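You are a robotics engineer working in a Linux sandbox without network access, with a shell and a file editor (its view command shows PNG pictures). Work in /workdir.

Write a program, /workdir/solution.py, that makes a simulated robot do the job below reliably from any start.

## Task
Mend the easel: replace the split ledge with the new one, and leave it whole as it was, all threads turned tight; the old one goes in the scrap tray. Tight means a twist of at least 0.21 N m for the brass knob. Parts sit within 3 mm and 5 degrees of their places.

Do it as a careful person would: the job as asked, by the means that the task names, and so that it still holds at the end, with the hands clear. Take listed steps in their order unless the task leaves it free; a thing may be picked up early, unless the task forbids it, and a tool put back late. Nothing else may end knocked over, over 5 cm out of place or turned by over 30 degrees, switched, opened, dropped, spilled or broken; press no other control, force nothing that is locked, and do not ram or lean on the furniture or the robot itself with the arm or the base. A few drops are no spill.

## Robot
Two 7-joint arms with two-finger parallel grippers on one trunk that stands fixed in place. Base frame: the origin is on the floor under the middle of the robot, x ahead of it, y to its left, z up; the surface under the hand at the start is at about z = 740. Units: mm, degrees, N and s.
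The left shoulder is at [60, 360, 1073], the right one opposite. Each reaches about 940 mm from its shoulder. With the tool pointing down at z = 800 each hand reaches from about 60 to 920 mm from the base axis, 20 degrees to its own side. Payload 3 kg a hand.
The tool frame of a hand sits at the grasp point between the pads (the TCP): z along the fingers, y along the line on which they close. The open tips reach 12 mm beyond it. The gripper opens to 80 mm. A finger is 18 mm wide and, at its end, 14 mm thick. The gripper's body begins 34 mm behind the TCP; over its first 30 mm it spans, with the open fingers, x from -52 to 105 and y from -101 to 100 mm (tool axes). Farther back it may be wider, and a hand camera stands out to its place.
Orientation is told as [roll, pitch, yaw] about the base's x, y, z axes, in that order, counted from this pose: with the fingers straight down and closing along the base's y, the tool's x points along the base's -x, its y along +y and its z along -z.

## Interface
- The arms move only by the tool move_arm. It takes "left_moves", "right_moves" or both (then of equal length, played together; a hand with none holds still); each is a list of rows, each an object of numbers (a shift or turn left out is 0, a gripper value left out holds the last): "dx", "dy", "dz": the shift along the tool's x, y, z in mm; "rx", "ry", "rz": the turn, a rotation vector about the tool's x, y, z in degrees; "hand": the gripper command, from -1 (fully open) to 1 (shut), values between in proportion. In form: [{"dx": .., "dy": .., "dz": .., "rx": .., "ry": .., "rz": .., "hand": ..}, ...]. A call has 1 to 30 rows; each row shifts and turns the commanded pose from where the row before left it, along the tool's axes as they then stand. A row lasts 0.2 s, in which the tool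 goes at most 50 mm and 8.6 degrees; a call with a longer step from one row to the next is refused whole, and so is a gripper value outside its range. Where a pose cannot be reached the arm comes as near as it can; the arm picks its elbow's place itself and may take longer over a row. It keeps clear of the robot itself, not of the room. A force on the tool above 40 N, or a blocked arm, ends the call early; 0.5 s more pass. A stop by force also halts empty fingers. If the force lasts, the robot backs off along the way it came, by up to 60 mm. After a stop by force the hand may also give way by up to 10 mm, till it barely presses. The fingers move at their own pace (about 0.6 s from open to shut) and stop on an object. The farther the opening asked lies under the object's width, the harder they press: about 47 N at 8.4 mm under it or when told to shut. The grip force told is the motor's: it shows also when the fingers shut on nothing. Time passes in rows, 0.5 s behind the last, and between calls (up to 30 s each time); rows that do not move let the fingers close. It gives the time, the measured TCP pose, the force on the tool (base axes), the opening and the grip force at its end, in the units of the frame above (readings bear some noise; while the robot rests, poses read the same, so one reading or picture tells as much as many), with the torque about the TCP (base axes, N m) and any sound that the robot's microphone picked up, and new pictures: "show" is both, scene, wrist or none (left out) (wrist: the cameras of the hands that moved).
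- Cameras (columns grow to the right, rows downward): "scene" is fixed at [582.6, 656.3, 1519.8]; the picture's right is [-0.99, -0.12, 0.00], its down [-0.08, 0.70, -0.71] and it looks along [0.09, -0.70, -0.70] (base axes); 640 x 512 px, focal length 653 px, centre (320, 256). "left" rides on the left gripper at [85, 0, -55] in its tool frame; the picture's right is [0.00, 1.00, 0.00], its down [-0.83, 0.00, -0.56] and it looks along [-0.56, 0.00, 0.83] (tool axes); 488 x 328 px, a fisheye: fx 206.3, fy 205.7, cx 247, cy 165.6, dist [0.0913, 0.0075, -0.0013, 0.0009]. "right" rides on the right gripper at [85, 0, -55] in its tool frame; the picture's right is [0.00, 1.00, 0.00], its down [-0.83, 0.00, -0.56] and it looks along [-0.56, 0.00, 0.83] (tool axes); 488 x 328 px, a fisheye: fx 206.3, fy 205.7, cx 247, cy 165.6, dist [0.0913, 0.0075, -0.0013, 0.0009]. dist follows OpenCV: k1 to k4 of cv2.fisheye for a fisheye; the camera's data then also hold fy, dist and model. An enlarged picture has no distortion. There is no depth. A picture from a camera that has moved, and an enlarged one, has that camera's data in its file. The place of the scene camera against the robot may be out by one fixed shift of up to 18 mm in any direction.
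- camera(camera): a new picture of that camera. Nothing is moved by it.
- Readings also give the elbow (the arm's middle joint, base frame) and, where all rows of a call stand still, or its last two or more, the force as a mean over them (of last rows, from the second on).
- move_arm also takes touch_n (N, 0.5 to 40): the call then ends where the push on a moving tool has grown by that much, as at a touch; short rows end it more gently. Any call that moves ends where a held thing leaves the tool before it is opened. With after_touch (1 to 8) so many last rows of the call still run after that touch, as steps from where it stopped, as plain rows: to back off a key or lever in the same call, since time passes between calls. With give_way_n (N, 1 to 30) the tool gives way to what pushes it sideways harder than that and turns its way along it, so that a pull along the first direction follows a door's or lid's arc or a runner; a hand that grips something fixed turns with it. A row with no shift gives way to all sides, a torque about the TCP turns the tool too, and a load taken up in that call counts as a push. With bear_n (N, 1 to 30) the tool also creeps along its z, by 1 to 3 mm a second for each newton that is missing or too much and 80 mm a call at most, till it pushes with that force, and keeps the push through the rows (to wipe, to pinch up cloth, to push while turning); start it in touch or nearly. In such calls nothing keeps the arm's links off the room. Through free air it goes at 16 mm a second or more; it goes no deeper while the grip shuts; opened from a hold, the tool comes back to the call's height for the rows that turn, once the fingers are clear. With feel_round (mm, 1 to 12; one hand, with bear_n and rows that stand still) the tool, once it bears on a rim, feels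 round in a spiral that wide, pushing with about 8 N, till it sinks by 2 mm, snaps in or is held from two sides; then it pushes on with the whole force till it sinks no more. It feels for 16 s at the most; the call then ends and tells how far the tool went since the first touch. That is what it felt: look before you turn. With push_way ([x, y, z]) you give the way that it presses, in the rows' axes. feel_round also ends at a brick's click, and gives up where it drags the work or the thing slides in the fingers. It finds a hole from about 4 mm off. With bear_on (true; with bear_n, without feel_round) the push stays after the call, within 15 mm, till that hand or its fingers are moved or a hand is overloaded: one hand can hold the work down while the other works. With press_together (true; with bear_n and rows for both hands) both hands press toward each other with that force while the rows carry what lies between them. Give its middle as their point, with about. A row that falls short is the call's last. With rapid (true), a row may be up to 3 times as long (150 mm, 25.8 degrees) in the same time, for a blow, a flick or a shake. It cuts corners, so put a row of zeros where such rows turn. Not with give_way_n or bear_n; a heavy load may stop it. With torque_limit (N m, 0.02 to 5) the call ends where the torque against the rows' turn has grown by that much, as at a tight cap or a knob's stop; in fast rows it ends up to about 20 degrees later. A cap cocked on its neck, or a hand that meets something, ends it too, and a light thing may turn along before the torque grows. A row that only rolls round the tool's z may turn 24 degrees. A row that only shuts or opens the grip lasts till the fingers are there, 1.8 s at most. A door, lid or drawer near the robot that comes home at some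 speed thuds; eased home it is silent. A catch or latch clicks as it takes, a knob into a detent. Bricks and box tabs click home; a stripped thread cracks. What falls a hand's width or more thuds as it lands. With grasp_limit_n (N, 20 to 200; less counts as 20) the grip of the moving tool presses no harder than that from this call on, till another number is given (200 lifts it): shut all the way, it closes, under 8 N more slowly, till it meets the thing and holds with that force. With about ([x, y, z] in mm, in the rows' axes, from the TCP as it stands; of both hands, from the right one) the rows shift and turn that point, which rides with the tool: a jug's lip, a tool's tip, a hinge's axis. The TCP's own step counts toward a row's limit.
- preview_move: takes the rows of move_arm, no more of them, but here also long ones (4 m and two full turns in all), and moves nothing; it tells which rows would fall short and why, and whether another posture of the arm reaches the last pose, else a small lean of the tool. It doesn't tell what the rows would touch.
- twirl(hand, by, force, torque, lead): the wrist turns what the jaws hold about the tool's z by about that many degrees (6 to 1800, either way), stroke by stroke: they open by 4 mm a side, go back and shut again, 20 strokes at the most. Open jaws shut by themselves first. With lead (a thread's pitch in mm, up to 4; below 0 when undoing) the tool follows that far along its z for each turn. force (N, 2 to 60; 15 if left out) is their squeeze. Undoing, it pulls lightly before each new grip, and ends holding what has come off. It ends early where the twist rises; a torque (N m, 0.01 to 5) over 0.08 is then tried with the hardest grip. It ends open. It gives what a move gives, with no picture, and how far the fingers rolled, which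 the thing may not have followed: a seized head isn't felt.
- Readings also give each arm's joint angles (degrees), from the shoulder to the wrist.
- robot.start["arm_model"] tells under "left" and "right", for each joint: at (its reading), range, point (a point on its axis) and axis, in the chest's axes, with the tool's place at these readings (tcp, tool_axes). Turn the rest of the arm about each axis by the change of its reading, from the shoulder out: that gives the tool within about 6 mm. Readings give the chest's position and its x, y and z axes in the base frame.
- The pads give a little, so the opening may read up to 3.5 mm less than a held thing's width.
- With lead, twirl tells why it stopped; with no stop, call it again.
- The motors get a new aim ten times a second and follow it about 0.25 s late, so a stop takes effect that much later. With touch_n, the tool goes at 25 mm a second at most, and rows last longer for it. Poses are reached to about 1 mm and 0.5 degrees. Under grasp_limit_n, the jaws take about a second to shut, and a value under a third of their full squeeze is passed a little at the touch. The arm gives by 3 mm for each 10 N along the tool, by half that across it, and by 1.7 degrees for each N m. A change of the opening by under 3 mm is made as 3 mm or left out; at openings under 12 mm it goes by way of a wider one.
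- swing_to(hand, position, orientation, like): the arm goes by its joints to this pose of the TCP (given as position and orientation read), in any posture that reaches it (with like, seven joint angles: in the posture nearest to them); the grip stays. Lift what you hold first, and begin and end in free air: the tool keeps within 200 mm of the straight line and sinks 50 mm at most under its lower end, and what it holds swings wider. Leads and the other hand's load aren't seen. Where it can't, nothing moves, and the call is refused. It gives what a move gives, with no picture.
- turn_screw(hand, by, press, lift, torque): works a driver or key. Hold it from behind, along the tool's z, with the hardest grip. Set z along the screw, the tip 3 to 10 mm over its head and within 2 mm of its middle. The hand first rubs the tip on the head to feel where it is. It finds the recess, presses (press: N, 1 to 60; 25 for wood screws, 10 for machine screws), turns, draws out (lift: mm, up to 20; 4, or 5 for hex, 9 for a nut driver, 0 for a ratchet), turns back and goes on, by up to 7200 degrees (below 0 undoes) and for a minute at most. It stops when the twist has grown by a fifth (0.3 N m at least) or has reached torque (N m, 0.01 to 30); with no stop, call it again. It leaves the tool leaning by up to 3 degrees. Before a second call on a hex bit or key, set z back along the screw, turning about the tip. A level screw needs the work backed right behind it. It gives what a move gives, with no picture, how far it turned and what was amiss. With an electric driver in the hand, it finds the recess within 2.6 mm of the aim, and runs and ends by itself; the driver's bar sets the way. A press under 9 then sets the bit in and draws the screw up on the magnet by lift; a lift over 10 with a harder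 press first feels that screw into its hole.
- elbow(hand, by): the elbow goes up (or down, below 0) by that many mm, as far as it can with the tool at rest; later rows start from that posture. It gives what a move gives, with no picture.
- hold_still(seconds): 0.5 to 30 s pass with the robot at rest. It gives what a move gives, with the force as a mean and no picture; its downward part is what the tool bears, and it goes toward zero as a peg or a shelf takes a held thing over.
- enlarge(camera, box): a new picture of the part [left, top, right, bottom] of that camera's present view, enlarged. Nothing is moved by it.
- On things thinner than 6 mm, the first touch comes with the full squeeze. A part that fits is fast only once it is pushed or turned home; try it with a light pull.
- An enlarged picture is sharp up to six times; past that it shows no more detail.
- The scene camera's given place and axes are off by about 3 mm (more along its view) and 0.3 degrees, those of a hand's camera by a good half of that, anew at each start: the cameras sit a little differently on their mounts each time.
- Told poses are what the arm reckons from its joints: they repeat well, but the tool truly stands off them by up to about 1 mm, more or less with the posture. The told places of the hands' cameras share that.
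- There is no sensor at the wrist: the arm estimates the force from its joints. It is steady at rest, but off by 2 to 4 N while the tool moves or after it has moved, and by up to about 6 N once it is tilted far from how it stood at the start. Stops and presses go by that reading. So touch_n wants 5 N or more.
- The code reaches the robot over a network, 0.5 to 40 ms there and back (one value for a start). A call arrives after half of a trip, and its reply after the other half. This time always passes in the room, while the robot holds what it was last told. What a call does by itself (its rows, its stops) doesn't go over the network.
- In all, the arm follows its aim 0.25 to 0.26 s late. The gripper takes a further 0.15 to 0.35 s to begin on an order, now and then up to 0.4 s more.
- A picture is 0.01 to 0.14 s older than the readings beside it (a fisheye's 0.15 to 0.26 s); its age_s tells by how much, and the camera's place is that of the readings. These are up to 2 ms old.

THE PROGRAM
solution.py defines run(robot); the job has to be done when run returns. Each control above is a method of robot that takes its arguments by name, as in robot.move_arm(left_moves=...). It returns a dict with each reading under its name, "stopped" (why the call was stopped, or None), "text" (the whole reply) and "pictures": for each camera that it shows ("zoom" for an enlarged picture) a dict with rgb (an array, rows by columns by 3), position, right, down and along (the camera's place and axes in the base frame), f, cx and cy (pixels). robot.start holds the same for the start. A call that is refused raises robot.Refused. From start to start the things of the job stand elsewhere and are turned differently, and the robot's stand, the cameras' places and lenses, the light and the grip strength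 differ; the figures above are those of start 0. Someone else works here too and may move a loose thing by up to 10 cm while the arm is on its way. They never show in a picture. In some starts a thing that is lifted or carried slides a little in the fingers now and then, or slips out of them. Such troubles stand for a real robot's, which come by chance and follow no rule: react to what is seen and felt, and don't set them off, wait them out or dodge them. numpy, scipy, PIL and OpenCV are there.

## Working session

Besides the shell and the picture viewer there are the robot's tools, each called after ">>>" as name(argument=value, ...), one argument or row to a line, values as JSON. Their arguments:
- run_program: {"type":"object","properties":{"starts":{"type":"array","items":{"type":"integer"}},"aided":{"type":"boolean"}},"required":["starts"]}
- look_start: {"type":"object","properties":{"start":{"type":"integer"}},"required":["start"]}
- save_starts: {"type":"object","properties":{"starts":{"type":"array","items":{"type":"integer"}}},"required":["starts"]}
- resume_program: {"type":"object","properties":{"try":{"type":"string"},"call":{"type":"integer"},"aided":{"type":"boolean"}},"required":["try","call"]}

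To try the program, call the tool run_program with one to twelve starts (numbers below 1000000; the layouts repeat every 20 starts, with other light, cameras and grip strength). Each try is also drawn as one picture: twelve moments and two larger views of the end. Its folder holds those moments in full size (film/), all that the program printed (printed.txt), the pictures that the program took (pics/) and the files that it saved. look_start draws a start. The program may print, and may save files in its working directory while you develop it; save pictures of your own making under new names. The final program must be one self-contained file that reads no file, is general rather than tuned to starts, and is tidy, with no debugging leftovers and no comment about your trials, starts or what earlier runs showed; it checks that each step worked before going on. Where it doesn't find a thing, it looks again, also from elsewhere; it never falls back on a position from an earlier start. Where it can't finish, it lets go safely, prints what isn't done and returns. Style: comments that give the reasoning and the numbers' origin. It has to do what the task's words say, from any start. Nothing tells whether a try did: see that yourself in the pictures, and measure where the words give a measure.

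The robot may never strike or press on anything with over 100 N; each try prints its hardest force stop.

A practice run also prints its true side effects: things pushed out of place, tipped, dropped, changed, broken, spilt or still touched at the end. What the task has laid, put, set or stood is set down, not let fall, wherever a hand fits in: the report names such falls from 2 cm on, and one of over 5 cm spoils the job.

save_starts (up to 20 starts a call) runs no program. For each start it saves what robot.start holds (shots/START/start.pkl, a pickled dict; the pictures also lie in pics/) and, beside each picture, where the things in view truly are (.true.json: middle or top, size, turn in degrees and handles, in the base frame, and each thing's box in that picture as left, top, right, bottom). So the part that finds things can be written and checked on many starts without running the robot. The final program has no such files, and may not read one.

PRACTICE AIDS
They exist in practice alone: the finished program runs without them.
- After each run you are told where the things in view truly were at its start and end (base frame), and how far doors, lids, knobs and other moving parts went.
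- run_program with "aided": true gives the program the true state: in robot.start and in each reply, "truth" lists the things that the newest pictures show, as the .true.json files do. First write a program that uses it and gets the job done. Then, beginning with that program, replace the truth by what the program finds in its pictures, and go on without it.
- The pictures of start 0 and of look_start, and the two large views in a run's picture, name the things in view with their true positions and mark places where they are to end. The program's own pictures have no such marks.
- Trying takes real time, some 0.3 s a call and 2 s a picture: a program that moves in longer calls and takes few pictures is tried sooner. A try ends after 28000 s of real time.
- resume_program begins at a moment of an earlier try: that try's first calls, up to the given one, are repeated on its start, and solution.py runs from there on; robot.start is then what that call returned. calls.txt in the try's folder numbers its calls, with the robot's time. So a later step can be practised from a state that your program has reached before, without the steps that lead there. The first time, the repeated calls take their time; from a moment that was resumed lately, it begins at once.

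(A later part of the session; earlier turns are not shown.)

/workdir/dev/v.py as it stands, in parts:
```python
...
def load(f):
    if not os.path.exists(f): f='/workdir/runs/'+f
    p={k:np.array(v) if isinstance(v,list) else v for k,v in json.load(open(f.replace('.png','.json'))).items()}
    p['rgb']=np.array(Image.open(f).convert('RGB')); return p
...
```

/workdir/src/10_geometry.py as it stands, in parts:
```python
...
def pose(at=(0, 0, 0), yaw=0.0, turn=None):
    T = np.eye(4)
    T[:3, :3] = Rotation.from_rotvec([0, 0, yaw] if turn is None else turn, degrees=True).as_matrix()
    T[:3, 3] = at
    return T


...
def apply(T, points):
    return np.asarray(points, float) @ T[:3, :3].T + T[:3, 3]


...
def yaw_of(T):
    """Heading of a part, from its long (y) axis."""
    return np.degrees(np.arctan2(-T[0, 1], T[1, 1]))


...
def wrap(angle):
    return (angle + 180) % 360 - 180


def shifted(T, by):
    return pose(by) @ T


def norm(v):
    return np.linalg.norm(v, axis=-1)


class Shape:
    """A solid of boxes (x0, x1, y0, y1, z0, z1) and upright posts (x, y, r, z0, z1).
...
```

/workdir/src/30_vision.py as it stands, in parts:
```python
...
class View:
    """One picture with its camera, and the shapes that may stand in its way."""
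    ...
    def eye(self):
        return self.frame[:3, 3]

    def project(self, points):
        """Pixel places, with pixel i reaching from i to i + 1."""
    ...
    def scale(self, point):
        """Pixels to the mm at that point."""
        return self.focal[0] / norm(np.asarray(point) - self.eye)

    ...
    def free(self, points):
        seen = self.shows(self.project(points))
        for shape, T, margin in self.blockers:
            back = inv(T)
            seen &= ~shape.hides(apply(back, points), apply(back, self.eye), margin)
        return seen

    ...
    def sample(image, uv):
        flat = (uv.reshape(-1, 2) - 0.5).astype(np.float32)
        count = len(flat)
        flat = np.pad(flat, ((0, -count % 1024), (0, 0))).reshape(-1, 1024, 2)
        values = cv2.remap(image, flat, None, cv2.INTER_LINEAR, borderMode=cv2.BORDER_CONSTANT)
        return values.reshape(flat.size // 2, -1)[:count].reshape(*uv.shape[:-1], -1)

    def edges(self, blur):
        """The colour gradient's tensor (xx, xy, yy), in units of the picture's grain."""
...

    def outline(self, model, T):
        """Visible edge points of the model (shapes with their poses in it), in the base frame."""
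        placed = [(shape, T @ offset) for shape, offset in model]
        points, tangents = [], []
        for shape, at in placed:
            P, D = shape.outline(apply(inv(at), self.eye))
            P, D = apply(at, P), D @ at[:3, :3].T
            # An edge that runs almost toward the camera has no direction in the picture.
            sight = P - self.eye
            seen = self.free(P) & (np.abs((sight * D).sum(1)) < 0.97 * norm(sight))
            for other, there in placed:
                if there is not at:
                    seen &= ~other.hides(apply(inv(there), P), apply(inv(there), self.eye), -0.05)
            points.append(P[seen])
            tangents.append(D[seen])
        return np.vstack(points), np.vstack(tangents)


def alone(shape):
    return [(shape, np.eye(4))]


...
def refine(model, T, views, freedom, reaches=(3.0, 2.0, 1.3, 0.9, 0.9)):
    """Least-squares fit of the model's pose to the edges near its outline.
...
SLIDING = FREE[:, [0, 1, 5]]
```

View /workdir/dev/m.png

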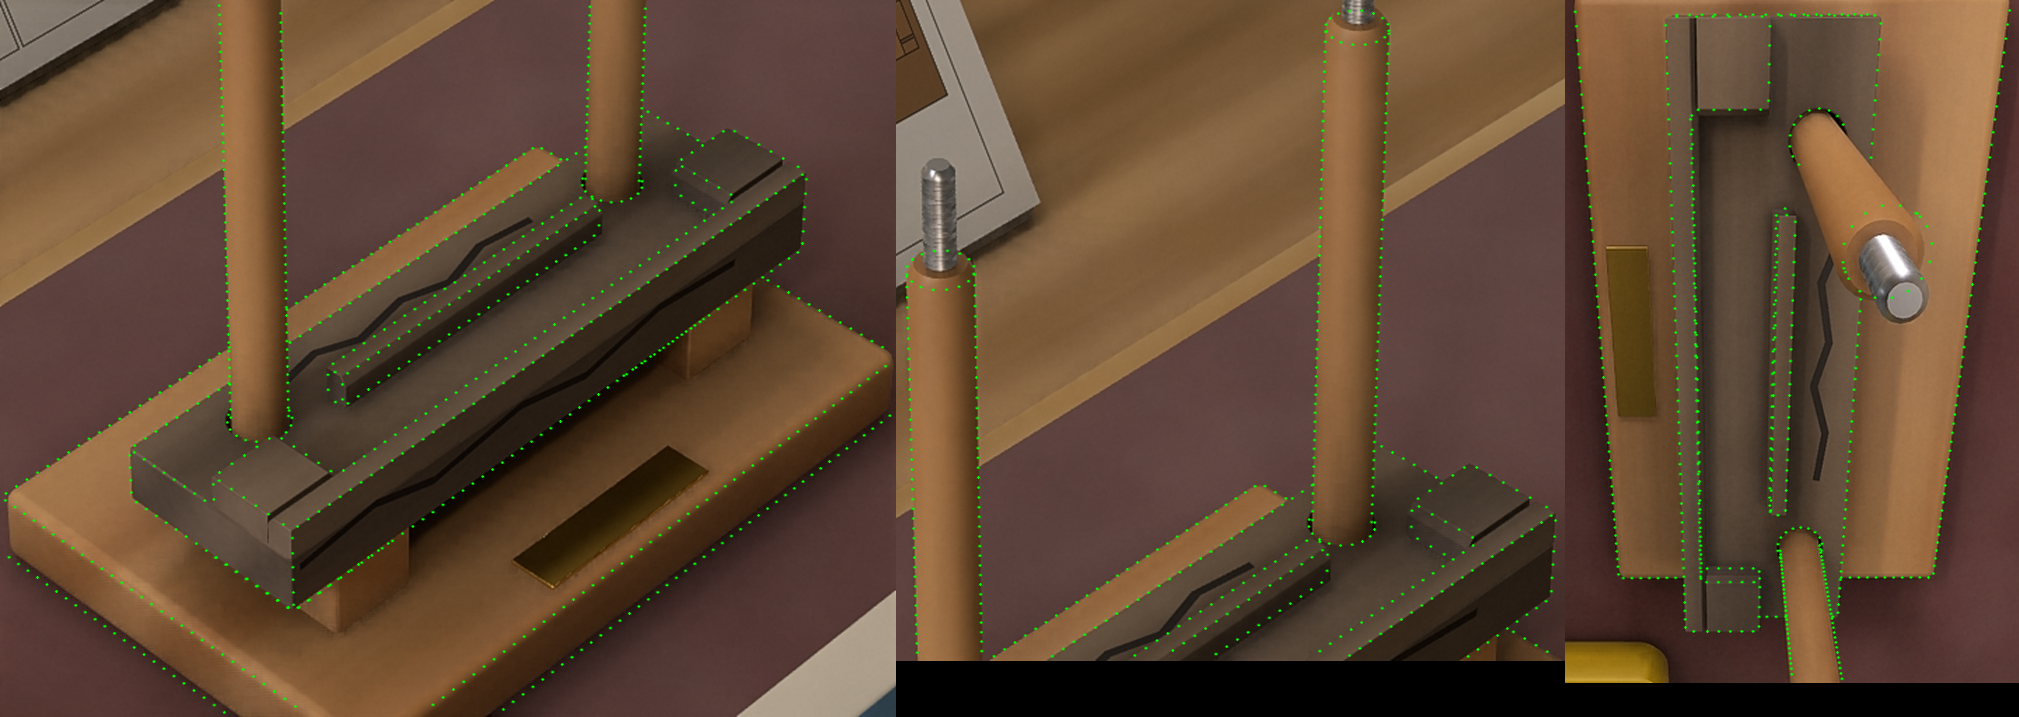

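```bash
cd /workdir; cat > src/20_parts.py <<'EOF'
# ---------------------------------------------------------------------------
# The parts, measured in enlarged pictures. Each has its origin on its
# underside, midway between the rods if it has holes for them; x points to the
# easel's back and y along it.
# ---------------------------------------------------------------------------
ROD_Y = 55.0
STUD_TOP = 193.0
BOARD_Z = 749.0  # the 9 mm work board on a table at about 740; felt more exactly later


def both(make):
    return [make(side) for side in (-1, 1)]


def span(side, near, far):
    return sorted((side * near, side * far))


# The foot's edges are rounded, so its outline lies a little inside its 110 x 170 x 16.
FOOT = Shape(boxes=[(-59.7, 49.7, -84.7, 84.7, 0.5, 15.7)] + both(lambda s: (-32, 10, *span(s, 44, 66), 15.7, 36)),
             spacing=3.0)
RODS = Shape(posts=both(lambda s: (0, s * ROD_Y, 6, 36, 170.5)) + both(lambda s: (0, s * ROD_Y, 3, 172, 192.2)))
LEDGE = Shape(boxes=[(-35, 13, -80, 80, 0, 14), (-35, -30, -80, 80, 14, 22), (-9.5, -5, -40, 40, 14, 22)]
              + both(lambda s: (-30, -12.2, *span(s, 62.2, 80), 14, 22)),
              holes=both(lambda s: (0, s * ROD_Y, 6.9, 0, 14)))
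CANVAS = Shape(boxes=[(-8, 8, -60, 60, 0, 90)])
HOLDER = Shape(boxes=[(-35, 13, -72, 72, 0, 14), (-35, -30, -45, 45, -7, 0)],
               holes=both(lambda s: (0, s * ROD_Y, 6.9, 0, 14)))
CROWN = Shape(boxes=[(-12, 12, -72, 72, 0, 12)], holes=both(lambda s: (0, s * ROD_Y, 3.75, 0, 12)))
KNOB = Shape(posts=[(0, 0, 8, 0, 12), (0, 0, 13.8, 12, 22)], spacing=1.2)
TRAY = Shape(boxes=[(-60, 60, -115, 115, 0, 3)] + both(lambda s: (*span(s, 57, 60), -115, 115, 3, 28))
             + both(lambda s: (-57, 57, *span(s, 112, 115), 3, 28)), spacing=4.0)


def hand_shape(opening):
    """The gripper in its tool frame: from the data sheet, and from pictures for the fingers."""
    half = opening / 2
    return Shape(boxes=[(-20, 20, -101, 100, -50, -34), (-32, 32, -101, 100, -100, -50),  # body
                        (-52, -30, -21, 21, -92, -45), (30, 70, -8, 8, -105, -60),  # back box, camera arm
                        (66, 105, -16, 16, -75, -36)]  # camera
                 + both(lambda s: (-9, 9, *span(s, half, half + 15), -10, 12))
                 + both(lambda s: (-11, 11, *span(s, half + 4, half + 28), -34, -10)),
                 posts=[(0, 0, 45, -260, -107)], spacing=6.0)


def finger_shape(opening):
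    """What of the gripper can hide things from its own camera."""
    shape = hand_shape(opening)
    shape.boxes = np.delete(shape.boxes, [3, 4], axis=0)
    return shape


EOF
cat >> src/30_vision.py <<'EOF'
def search(model, start, views, reach, turns, cell=2.0, keep=5):
    """The best few poses of the model within reach (mm) of the start, at any of the turns.

    Each picture is mapped onto level planes at the heights of the model's level edges. Sliding
    the model over the table then only slides its edges in those maps, which is quick to try.
    """
    bins = 16
    corners = np.vstack([apply(start @ offset, shape.points) for shape, offset in model])
    slide = int(np.ceil(reach / cell))
    half = slide + int(norm(corners[:, :2] - start[:2, 3]).max() / cell) + 2
    ticks = cell * np.arange(-half, half + 1)
    grid = np.stack(np.meshgrid(start[0, 3] + ticks, start[1, 3] + ticks, [0.0], indexing="ij"), -1)[:, :, 0]
    maps = {}

    def edge_map(view, level):
        if (view, level) not in maps:
            plane = grid + (0, 0, level * cell)
            uv = view.project(plane)
            du, dv = view.project(plane + (1, 0, 0)) - uv, view.project(plane + (0, 1, 0)) - uv
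            xx, xy, yy = np.moveaxis(view.sample(view.edges(0.4 * cell * view.scale(start[:3, 3])), uv), -1, 0)
            layers = []
            for angle in np.arange(bins) * np.pi / bins:
                tx, ty = np.moveaxis((np.cos(angle) * du + np.sin(angle) * dv).astype(np.float32), -1, 0)
                along = np.maximum((xx * tx * tx + 2 * xy * tx * ty + yy * ty * ty) / (tx * tx + ty * ty + 1e-9), 0)
                clean = np.sqrt(np.maximum(xx + yy - along, 0)) - 3 * np.sqrt(along)
                layers.append(cv2.GaussianBlur(np.sqrt(np.clip((clean - 1.5) / 10, 0, 1)), (0, 0), 0.7))
            # Clutter has edges every way; only what stands out from that counts.
            maps[view, level] = np.array(layers) - np.mean(layers, axis=0)
        return maps[view, level]

    poses = [pose(start[:3, 3], turn) @ shifted(start, -start[:3, 3]) for turn in turns]
    scores = np.zeros((len(poses), 2 * slide + 1, 2 * slide + 1), np.float32)
    for score, T in zip(scores, poses):
        count = 0
        for view in views:
            points, tangents = view.outline(model, T, blocked=False)
            level = np.flatnonzero(np.abs(tangents[:, 2]) < 0.5)
            for k in level[::max(1, len(level) // 200)]:
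                i, j = np.round((points[k, :2] - start[:2, 3]) / cell).astype(int) + half - slide
                way = round(np.arctan2(tangents[k, 1], tangents[k, 0]) * bins / np.pi) % bins
                score += edge_map(view, round(points[k, 2] / cell))[way, i:i + len(score), j:j + len(score)]
                count += 1
        score /= max(count, 1)
    found = []
    for _ in range(keep):
        k, i, j = np.unravel_index(np.argmax(scores), scores.shape)
        found.append(shifted(poses[k], (cell * (i - slide), cell * (j - slide), 0)))
        near = np.abs(wrap(np.array(turns) - turns[k])) < 12
        scores[near, max(i - 2, 0):i + 3, max(j - 2, 0):j + 3] = -1
    return found


EOF
python3 - <<'EOF'
s=open('src/30_vision.py').read()
s=s.replace('def outline(self, model, T):','def outline(self, model, T, blocked=True):')
s=s.replace("""            seen = self.free(P) & (np.abs((sight * D).sum(1)) < 0.97 * norm(sight))
""","""            seen = np.abs((sight * D).sum(1)) < 0.97 * norm(sight)
            if blocked:
                seen &= self.free(P)
""")
open('src/30_vision.py','w').write(s)
EOF
cat >> dev/v.py <<'EOF'
def truth(k):
    d={}
    for c in ['scene','left','right']:
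        for o in json.load(open(f'/workdir/shots/{k}/pics/000_{c}.true.json'))['things']: d[o['name']]=o
    return d
EOF
cat > dev/t4.py <<'EOF'
from v import *
import time
EAS=[(FOOT,np.eye(4)),(RODS,np.eye(4)),(LEDGE,pose([0,0,36])),(CANVAS,pose([-19.5,0,50])),(HOLDER,pose([0,0,140])),(CROWN,pose([0,0,172])),(KNOB,pose([0,55,184])),(KNOB,pose([0,-55,184]))]
for k in range(20):
    t=truth(k); E=np.array(t['crown bar']['centre'][:2]); t0=time.time()
    vs=[View(load(f'/workdir/shots/{k}/pics/000_{c}.png')) for c in ('left','right')]
    c=search(EAS,pose([600,10,749]),vs,220,np.arange(-30,31,5),cell=3)
    r=[refine(EAS,T,vs,SLIDING,(6,4,3)) for T in c]; i=np.argmax([q for T,q in r]); T=r[i][0]
    t1=time.time()
    n=t['new ledge']; N=pose(n['centre'],n['yaw']+90)@pose([11,0,-11])
    c=search(alone(LEDGE),pose([E[0],E[1]+200,749]),vs[:1],200,np.arange(0,360,5),cell=2.5)
    r2=[refine(alone(LEDGE),T,vs[:1],SLIDING,(5,4,3)) for T in c]; i2=np.argmax([q for T,q in r2]); T2=r2[i2][0]
    print(k,i,T[:2,3]-E,round(yaw_of(T),1),np.array([q for _,q in r]),round(t1-t0,1),'| ledge',i2,T2[:2,3]-N[:2,3],round(wrap(yaw_of(T2)-yaw_of(N))),np.array([q for _,q in r2]),round(time.time()-t1,1))
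EOF
cd dev; python3 t4.py
```

```text
0 2 [0.26 1.1 ] -0.0 [0.1  0.11 0.2  0.14 0.13] 3.4 | ledge 4 [ -72.11 -170.01] 121 [0.15 0.19 0.23 0.18 0.27] 0.9
1 2 [-3.13  6.68] 1.1 [0.24 0.16 0.24 0.16 0.13] 3.3 | ledge 2 [ -43.56 -200.6 ] 98 [0.24 0.24 0.25 0.22 0.24] 0.9
2 0 [0.79 1.67] 0.2 [0.36 0.26 0.21 0.19 0.16] 2.9 | ledge 0 [0.96 2.24] 0 [0.4  0.29 0.24 0.23 0.31] 0.8
3 0 [-1.27  3.25] -0.1 [0.25 0.17 0.19 0.19 0.16] 2.4 | ledge 2 [-114.75 -175.31] 25 [0.23 0.23 0.27 0.21 0.26] 0.7
4 0 [-1.68  2.3 ] 0.8 [0.27 0.1  0.12 0.25 0.23] 2.3 | ledge 0 [-3.43 -0.1 ] 0 [0.26 0.21 0.15 0.19 0.22] 0.8
5 0 [-1.16  0.74] -0.2 [0.43 0.43 0.34 0.27 0.29] 2.3 | ledge 1 [-2.2  -3.55] -1 [0.19 0.34 0.16 0.29 0.22] 0.7
6 0 [-1.29 -0.96] 0.2 [0.48 0.28 0.39 0.26 0.26] 2.2 | ledge 0 [-113.47 -208.1 ] 133 [0.31 0.3  0.29 0.27 0.26] 0.7
7 0 [1.39 1.41] 0.3 [0.28 0.2  0.16 0.14 0.14] 2.3 | ledge 3 [ 9.18 13.35] -180 [0.25 0.13 0.22 0.32 0.19] 0.7
8 0 [ 0.12 -0.25] 0.2 [0.4  0.4  0.25 0.21 0.21] 2.3 | ledge 4 [-3.12 22.53] -180 [0.28 0.3  0.23 0.25 0.32] 0.7
9 0 [-1.67  3.87] 0.4 [0.34 0.33 0.15 0.19 0.15] 2.3 | ledge 0 [-132.94 -211.98] -46 [0.36 0.34 0.26 0.31 0.31] 0.7
10 0 [ 0.83 -0.62] 0.1 [0.45 0.43 0.3  0.25 0.25] 2.3 | ledge 0 [-138.16 -220.72] -10 [0.36 0.36 0.26 0.24 0.32] 0.7
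11 0 [1.95 0.73] -0.6 [0.18 0.09 0.08 0.08 0.1 ] 2.3 | ledge 0 [ 3.75 -0.99] 1 [0.26 0.2  0.25 0.23 0.2 ] 0.7
12 0 [-0.58 -1.48] 0.2 [0.34 0.31 0.18 0.12 0.13] 2.3 | ledge 1 [-120.72 -180.56] 62 [0.21 0.23 0.22 0.21 0.18] 0.8
13 0 [0.58 1.1 ] -0.0 [0.26 0.24 0.15 0.14 0.14] 2.3 | ledge 3 [ -67.88 -227.03] 52 [0.19 0.21 0.19 0.21 0.2 ] 0.7
14 0 [ 3.54 -0.68] -0.5 [0.32 0.25 0.23 0.18 0.19] 2.4 | ledge 1 [-134.09  -65.89] -164 [0.29 0.32 0.26 0.25 0.21] 0.7
15 0 [0.19 0.1 ] 0.2 [0.44 0.34 0.18 0.06 0.05] 2.2 | ledge 0 [ 1.4  -0.23] 0 [0.28 0.13 0.13 0.13 0.13] 0.7
16 0 [-0.26 -0.94] -0.2 [0.42 0.4  0.29 0.25 0.24] 2.3 | ledge 1 [ 0.1  -0.05] 0 [0.18 0.49 0.22 0.21 0.21] 0.8
17 0 [-1.25  3.09] -0.1 [0.4  0.33 0.27 0.22 0.23] 2.6 | ledge 3 [-0.52  3.47] -1 [0.28 0.31 0.28 0.35 0.26] 0.7
18 1 [ 1.85 -0.78] 0.0 [0.37 0.37 0.23 0.17 0.18] 2.3 | ledge 1 [ -7.28 -23.49] 180 [0.38 0.39 0.34 0.31 0.33] 0.8
19 0 [0.73 3.93] 0.5 [0.33 0.33 0.31 0.2  0.2 ] 2.5 | ledge 0 [1.27 1.84] 0 [0.34 0.2  0.2  0.25 0.18] 0.8
```

```bash
cd /workdir; ls; ls src dev runs; wc -l src/* dev/*.py; cat src/10_geometry.py src/20_parts.py
```

```text
dev
pics
runs
shots
solution.py
src
start0
dev:
e1.py
e2.py
e3.py
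e4.py
e5.py
e6.py
fk.py
lib0.py
m.png
m.py
scenes0.png
scenes12.png
scenes18.png
scenes6.png
t1.py
t2.py
t3.py
t4.py
tri.py
v.py

runs:
002_start1
003_start1
004_start1
005_start1
005_start8
006_start1
007_start1
008_start8
009_start8

src:
10_geometry.py
20_parts.py
30_vision.py
  142 src/10_geometry.py
   52 src/20_parts.py
  218 src/30_vision.py
   17 dev/e1.py
   17 dev/e2.py
   57 dev/e3.py
    9 dev/e4.py
   35 dev/e5.py
   22 dev/e6.py
   16 dev/fk.py
   51 dev/lib0.py
   11 dev/m.py
   25 dev/t1.py
   12 dev/t2.py
   29 dev/t3.py
   13 dev/t4.py
   10 dev/tri.py
   32 dev/v.py
  768 total
import cv2
import numpy as np
from scipy.spatial.transform import Rotation

# ---------------------------------------------------------------------------
# Poses are 4x4 matrices in mm; angles are in degrees.
# ---------------------------------------------------------------------------


def pose(at=(0, 0, 0), yaw=0.0, turn=None):
    T = np.eye(4)
    T[:3, :3] = Rotation.from_rotvec([0, 0, yaw] if turn is None else turn, degrees=True).as_matrix()
    T[:3, 3] = at
    return T


def inv(T):
    out = np.eye(4)
    out[:3, :3] = T[:3, :3].T
    out[:3, 3] = -T[:3, :3].T @ T[:3, 3]
    return out


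def apply(T, points):
    return np.asarray(points, float) @ T[:3, :3].T + T[:3, 3]


def turn_of(T):
    return Rotation.from_matrix(T[:3, :3]).as_rotvec(degrees=True)


def yaw_of(T):
    """Heading of a part, from its long (y) axis."""
    return np.degrees(np.arctan2(-T[0, 1], T[1, 1]))


def tilt_of(T):
    return np.degrees(np.arccos(np.clip(T[2, 2], -1, 1)))


def wrap(angle):
    return (angle + 180) % 360 - 180


def shifted(T, by):
    return pose(by) @ T


def norm(v):
    return np.linalg.norm(v, axis=-1)


class Shape:
    """A solid of boxes (x0, x1, y0, y1, z0, z1) and upright posts (x, y, r, z0, z1).

    Holes are given like posts and only add their rims to the outline.
    """

    def __init__(self, boxes=(), posts=(), holes=(), spacing=2.0):
        self.boxes = np.array(boxes, float).reshape(-1, 3, 2)
        self.posts = np.array(posts, float).reshape(-1, 5)
        self.spacing = spacing
        points, tangents = [], []
        for box in self.boxes:
            for axis in range(3):
                a, b = [k for k in range(3) if k != axis]
                for i in range(2):
                    for j in range(2):
                        run = self._spread(*box[axis])
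                        P = np.zeros((len(run), 3))
                        P[:, axis], P[:, a], P[:, b] = run, box[a, i], box[b, j]
                        # A crease has solid in one or three of the four quarters round it.
                        solid = sum(self.contains(P + 0.05 * (s * np.eye(3)[a] + t * np.eye(3)[b]))
                                    for s in (-1, 1) for t in (-1, 1))
                        P = P[solid % 2 == 1]
                        points.append(P)
                        tangents.append(np.tile(np.eye(3)[axis], (len(P), 1)))
        for x, y, r, z0, z1 in [*self.posts, *holes]:
            angle = self._spread(0, 2 * np.pi * r, 0.75) / r
            c, s = np.cos(angle), np.sin(angle)
            for z in (z0, z1):
                points.append(np.c_[x + r * c, y + r * s, 0 * c + z])
                tangents.append(np.c_[-s, c, 0 * c])
        self.points, self.tangents = np.vstack(points), np.vstack(tangents)
        self.low, self.high = self.points.min(0), self.points.max(0)
        self.middle = (self.low + self.high) / 2

    def _spread(self, start, end, density=1.0):
        n = max(1, int((end - start) / (self.spacing * density)))
        return start + (np.arange(n) + 0.5) * (end - start) / n

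    def contains(self, P):
        inside = np.zeros(len(P), bool)
        for box in self.boxes:
            inside |= ((P > box[:, 0]) & (P < box[:, 1])).all(1)
        for x, y, r, z0, z1 in self.posts:
            inside |= (norm(P[:, :2] - (x, y)) < r) & (P[:, 2] > z0) & (P[:, 2] < z1)
        return inside.astype(int)

    def distance(self, P):
        """Least distance from any of the points to the solid (0 inside)."""
        gaps = [norm(np.maximum(np.maximum(box[:, 0] - P, P - box[:, 1]), 0)).min() for box in self.boxes]
        for x, y, r, z0, z1 in self.posts:
            radial = np.maximum(norm(P[:, :2] - (x, y)) - r, 0)
            gaps.append(np.hypot(radial, np.maximum(np.maximum(z0 - P[:, 2], P[:, 2] - z1), 0)).min())
        return min(gaps)

    def hides(self, P, eye, margin):
        """Which of the points the solid, grown by the margin, hides from the eye."""
        ray = eye - P
        ray = np.where(np.abs(ray) < 1e-9, 1e-9, ray)
        hidden = np.zeros(len(P), bool)
        for box in self.boxes:
            t0, t1 = (box[:, 0] - margin - P) / ray, (box[:, 1] + margin - P) / ray
            hidden |= np.maximum(np.minimum(t0, t1).max(1), 0) < np.minimum(np.maximum(t0, t1).min(1), 1)
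        for x, y, r, z0, z1 in self.posts:
            offset = P[:, :2] - (x, y)
            a = (ray[:, :2] ** 2).sum(1)
            b = (offset * ray[:, :2]).sum(1)
            square = b * b - a * ((offset ** 2).sum(1) - (r + margin) ** 2)
            root = np.sqrt(np.maximum(square, 0))
            t0, t1 = (z0 - margin - P[:, 2]) / ray[:, 2], (z1 + margin - P[:, 2]) / ray[:, 2]
            enter = np.maximum(np.maximum((-b - root) / a, np.minimum(t0, t1)), 0)
            leave = np.minimum(np.minimum((-b + root) / a, np.maximum(t0, t1)), 1)
            hidden |= (square > 0) & (enter < leave)
        return hidden

    def outline(self, eye):
        """The edge points, with their directions, that an eye at this place sees."""
        points, tangents = [self.points], [self.tangents]
        for x, y, r, z0, z1 in self.posts:
            away = eye[:2] - (x, y)
            spread = np.arccos(min(r / max(norm(away), 1e-6), 1.0))
            z = self._spread(z0, z1, 0.75)
            for angle in np.arctan2(away[1], away[0]) + np.array([-spread, spread]):
                points.append(np.c_[0 * z + x + r * np.cos(angle), 0 * z + y + r * np.sin(angle), z])
                tangents.append(np.tile([0.0, 0.0, 1.0], (len(z), 1)))
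        points, tangents = np.vstack(points), np.vstack(tangents)
        seen = ~self.hides(points, eye, -0.05)
        return points[seen], tangents[seen]


# ---------------------------------------------------------------------------
# The parts, measured in enlarged pictures. Each has its origin on its
# underside, midway between the rods if it has holes for them; x points to the
# easel's back and y along it.
# ---------------------------------------------------------------------------
ROD_Y = 55.0
STUD_TOP = 193.0
BOARD_Z = 749.0  # the 9 mm work board on a table at about 740; felt more exactly later


def both(make):
    return [make(side) for side in (-1, 1)]


def span(side, near, far):
    return sorted((side * near, side * far))


# The foot's edges are rounded, so its outline lies a little inside its 110 x 170 x 16.
FOOT = Shape(boxes=[(-59.7, 49.7, -84.7, 84.7, 0.5, 15.7)] + both(lambda s: (-32, 10, *span(s, 44, 66), 15.7, 36)),
             spacing=3.0)
RODS = Shape(posts=both(lambda s: (0, s * ROD_Y, 6, 36, 170.5)) + both(lambda s: (0, s * ROD_Y, 3, 172, 192.2)))
LEDGE = Shape(boxes=[(-35, 13, -80, 80, 0, 14), (-35, -30, -80, 80, 14, 22), (-9.5, -5, -40, 40, 14, 22)]
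              + both(lambda s: (-30, -12.2, *span(s, 62.2, 80), 14, 22)),
              holes=both(lambda s: (0, s * ROD_Y, 6.9, 0, 14)))
CANVAS = Shape(boxes=[(-8, 8, -60, 60, 0, 90)])
HOLDER = Shape(boxes=[(-35, 13, -72, 72, 0, 14), (-35, -30, -45, 45, -7, 0)],
               holes=both(lambda s: (0, s * ROD_Y, 6.9, 0, 14)))
CROWN = Shape(boxes=[(-12, 12, -72, 72, 0, 12)], holes=both(lambda s: (0, s * ROD_Y, 3.75, 0, 12)))
KNOB = Shape(posts=[(0, 0, 8, 0, 12), (0, 0, 13.8, 12, 22)], spacing=1.2)
TRAY = Shape(boxes=[(-60, 60, -115, 115, 0, 3)] + both(lambda s: (*span(s, 57, 60), -115, 115, 3, 28))
             + both(lambda s: (-57, 57, *span(s, 112, 115), 3, 28)), spacing=4.0)


def hand_shape(opening):
    """The gripper in its tool frame: from the data sheet, and from pictures for the fingers."""
    half = opening / 2
    return Shape(boxes=[(-20, 20, -101, 100, -50, -34), (-32, 32, -101, 100, -100, -50),  # body
                        (-52, -30, -21, 21, -92, -45), (30, 70, -8, 8, -105, -60),  # back box, camera arm
                        (66, 105, -16, 16, -75, -36)]  # camera
                 + both(lambda s: (-9, 9, *span(s, half, half + 15), -10, 12))
                 + both(lambda s: (-11, 11, *span(s, half + 4, half + 28), -34, -10)),
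                 posts=[(0, 0, 45, -260, -107)], spacing=6.0)


def finger_shape(opening):
    """What of the gripper can hide things from its own camera."""
    shape = hand_shape(opening)
    shape.boxes = np.delete(shape.boxes, [3, 4], axis=0)
    return shape
```

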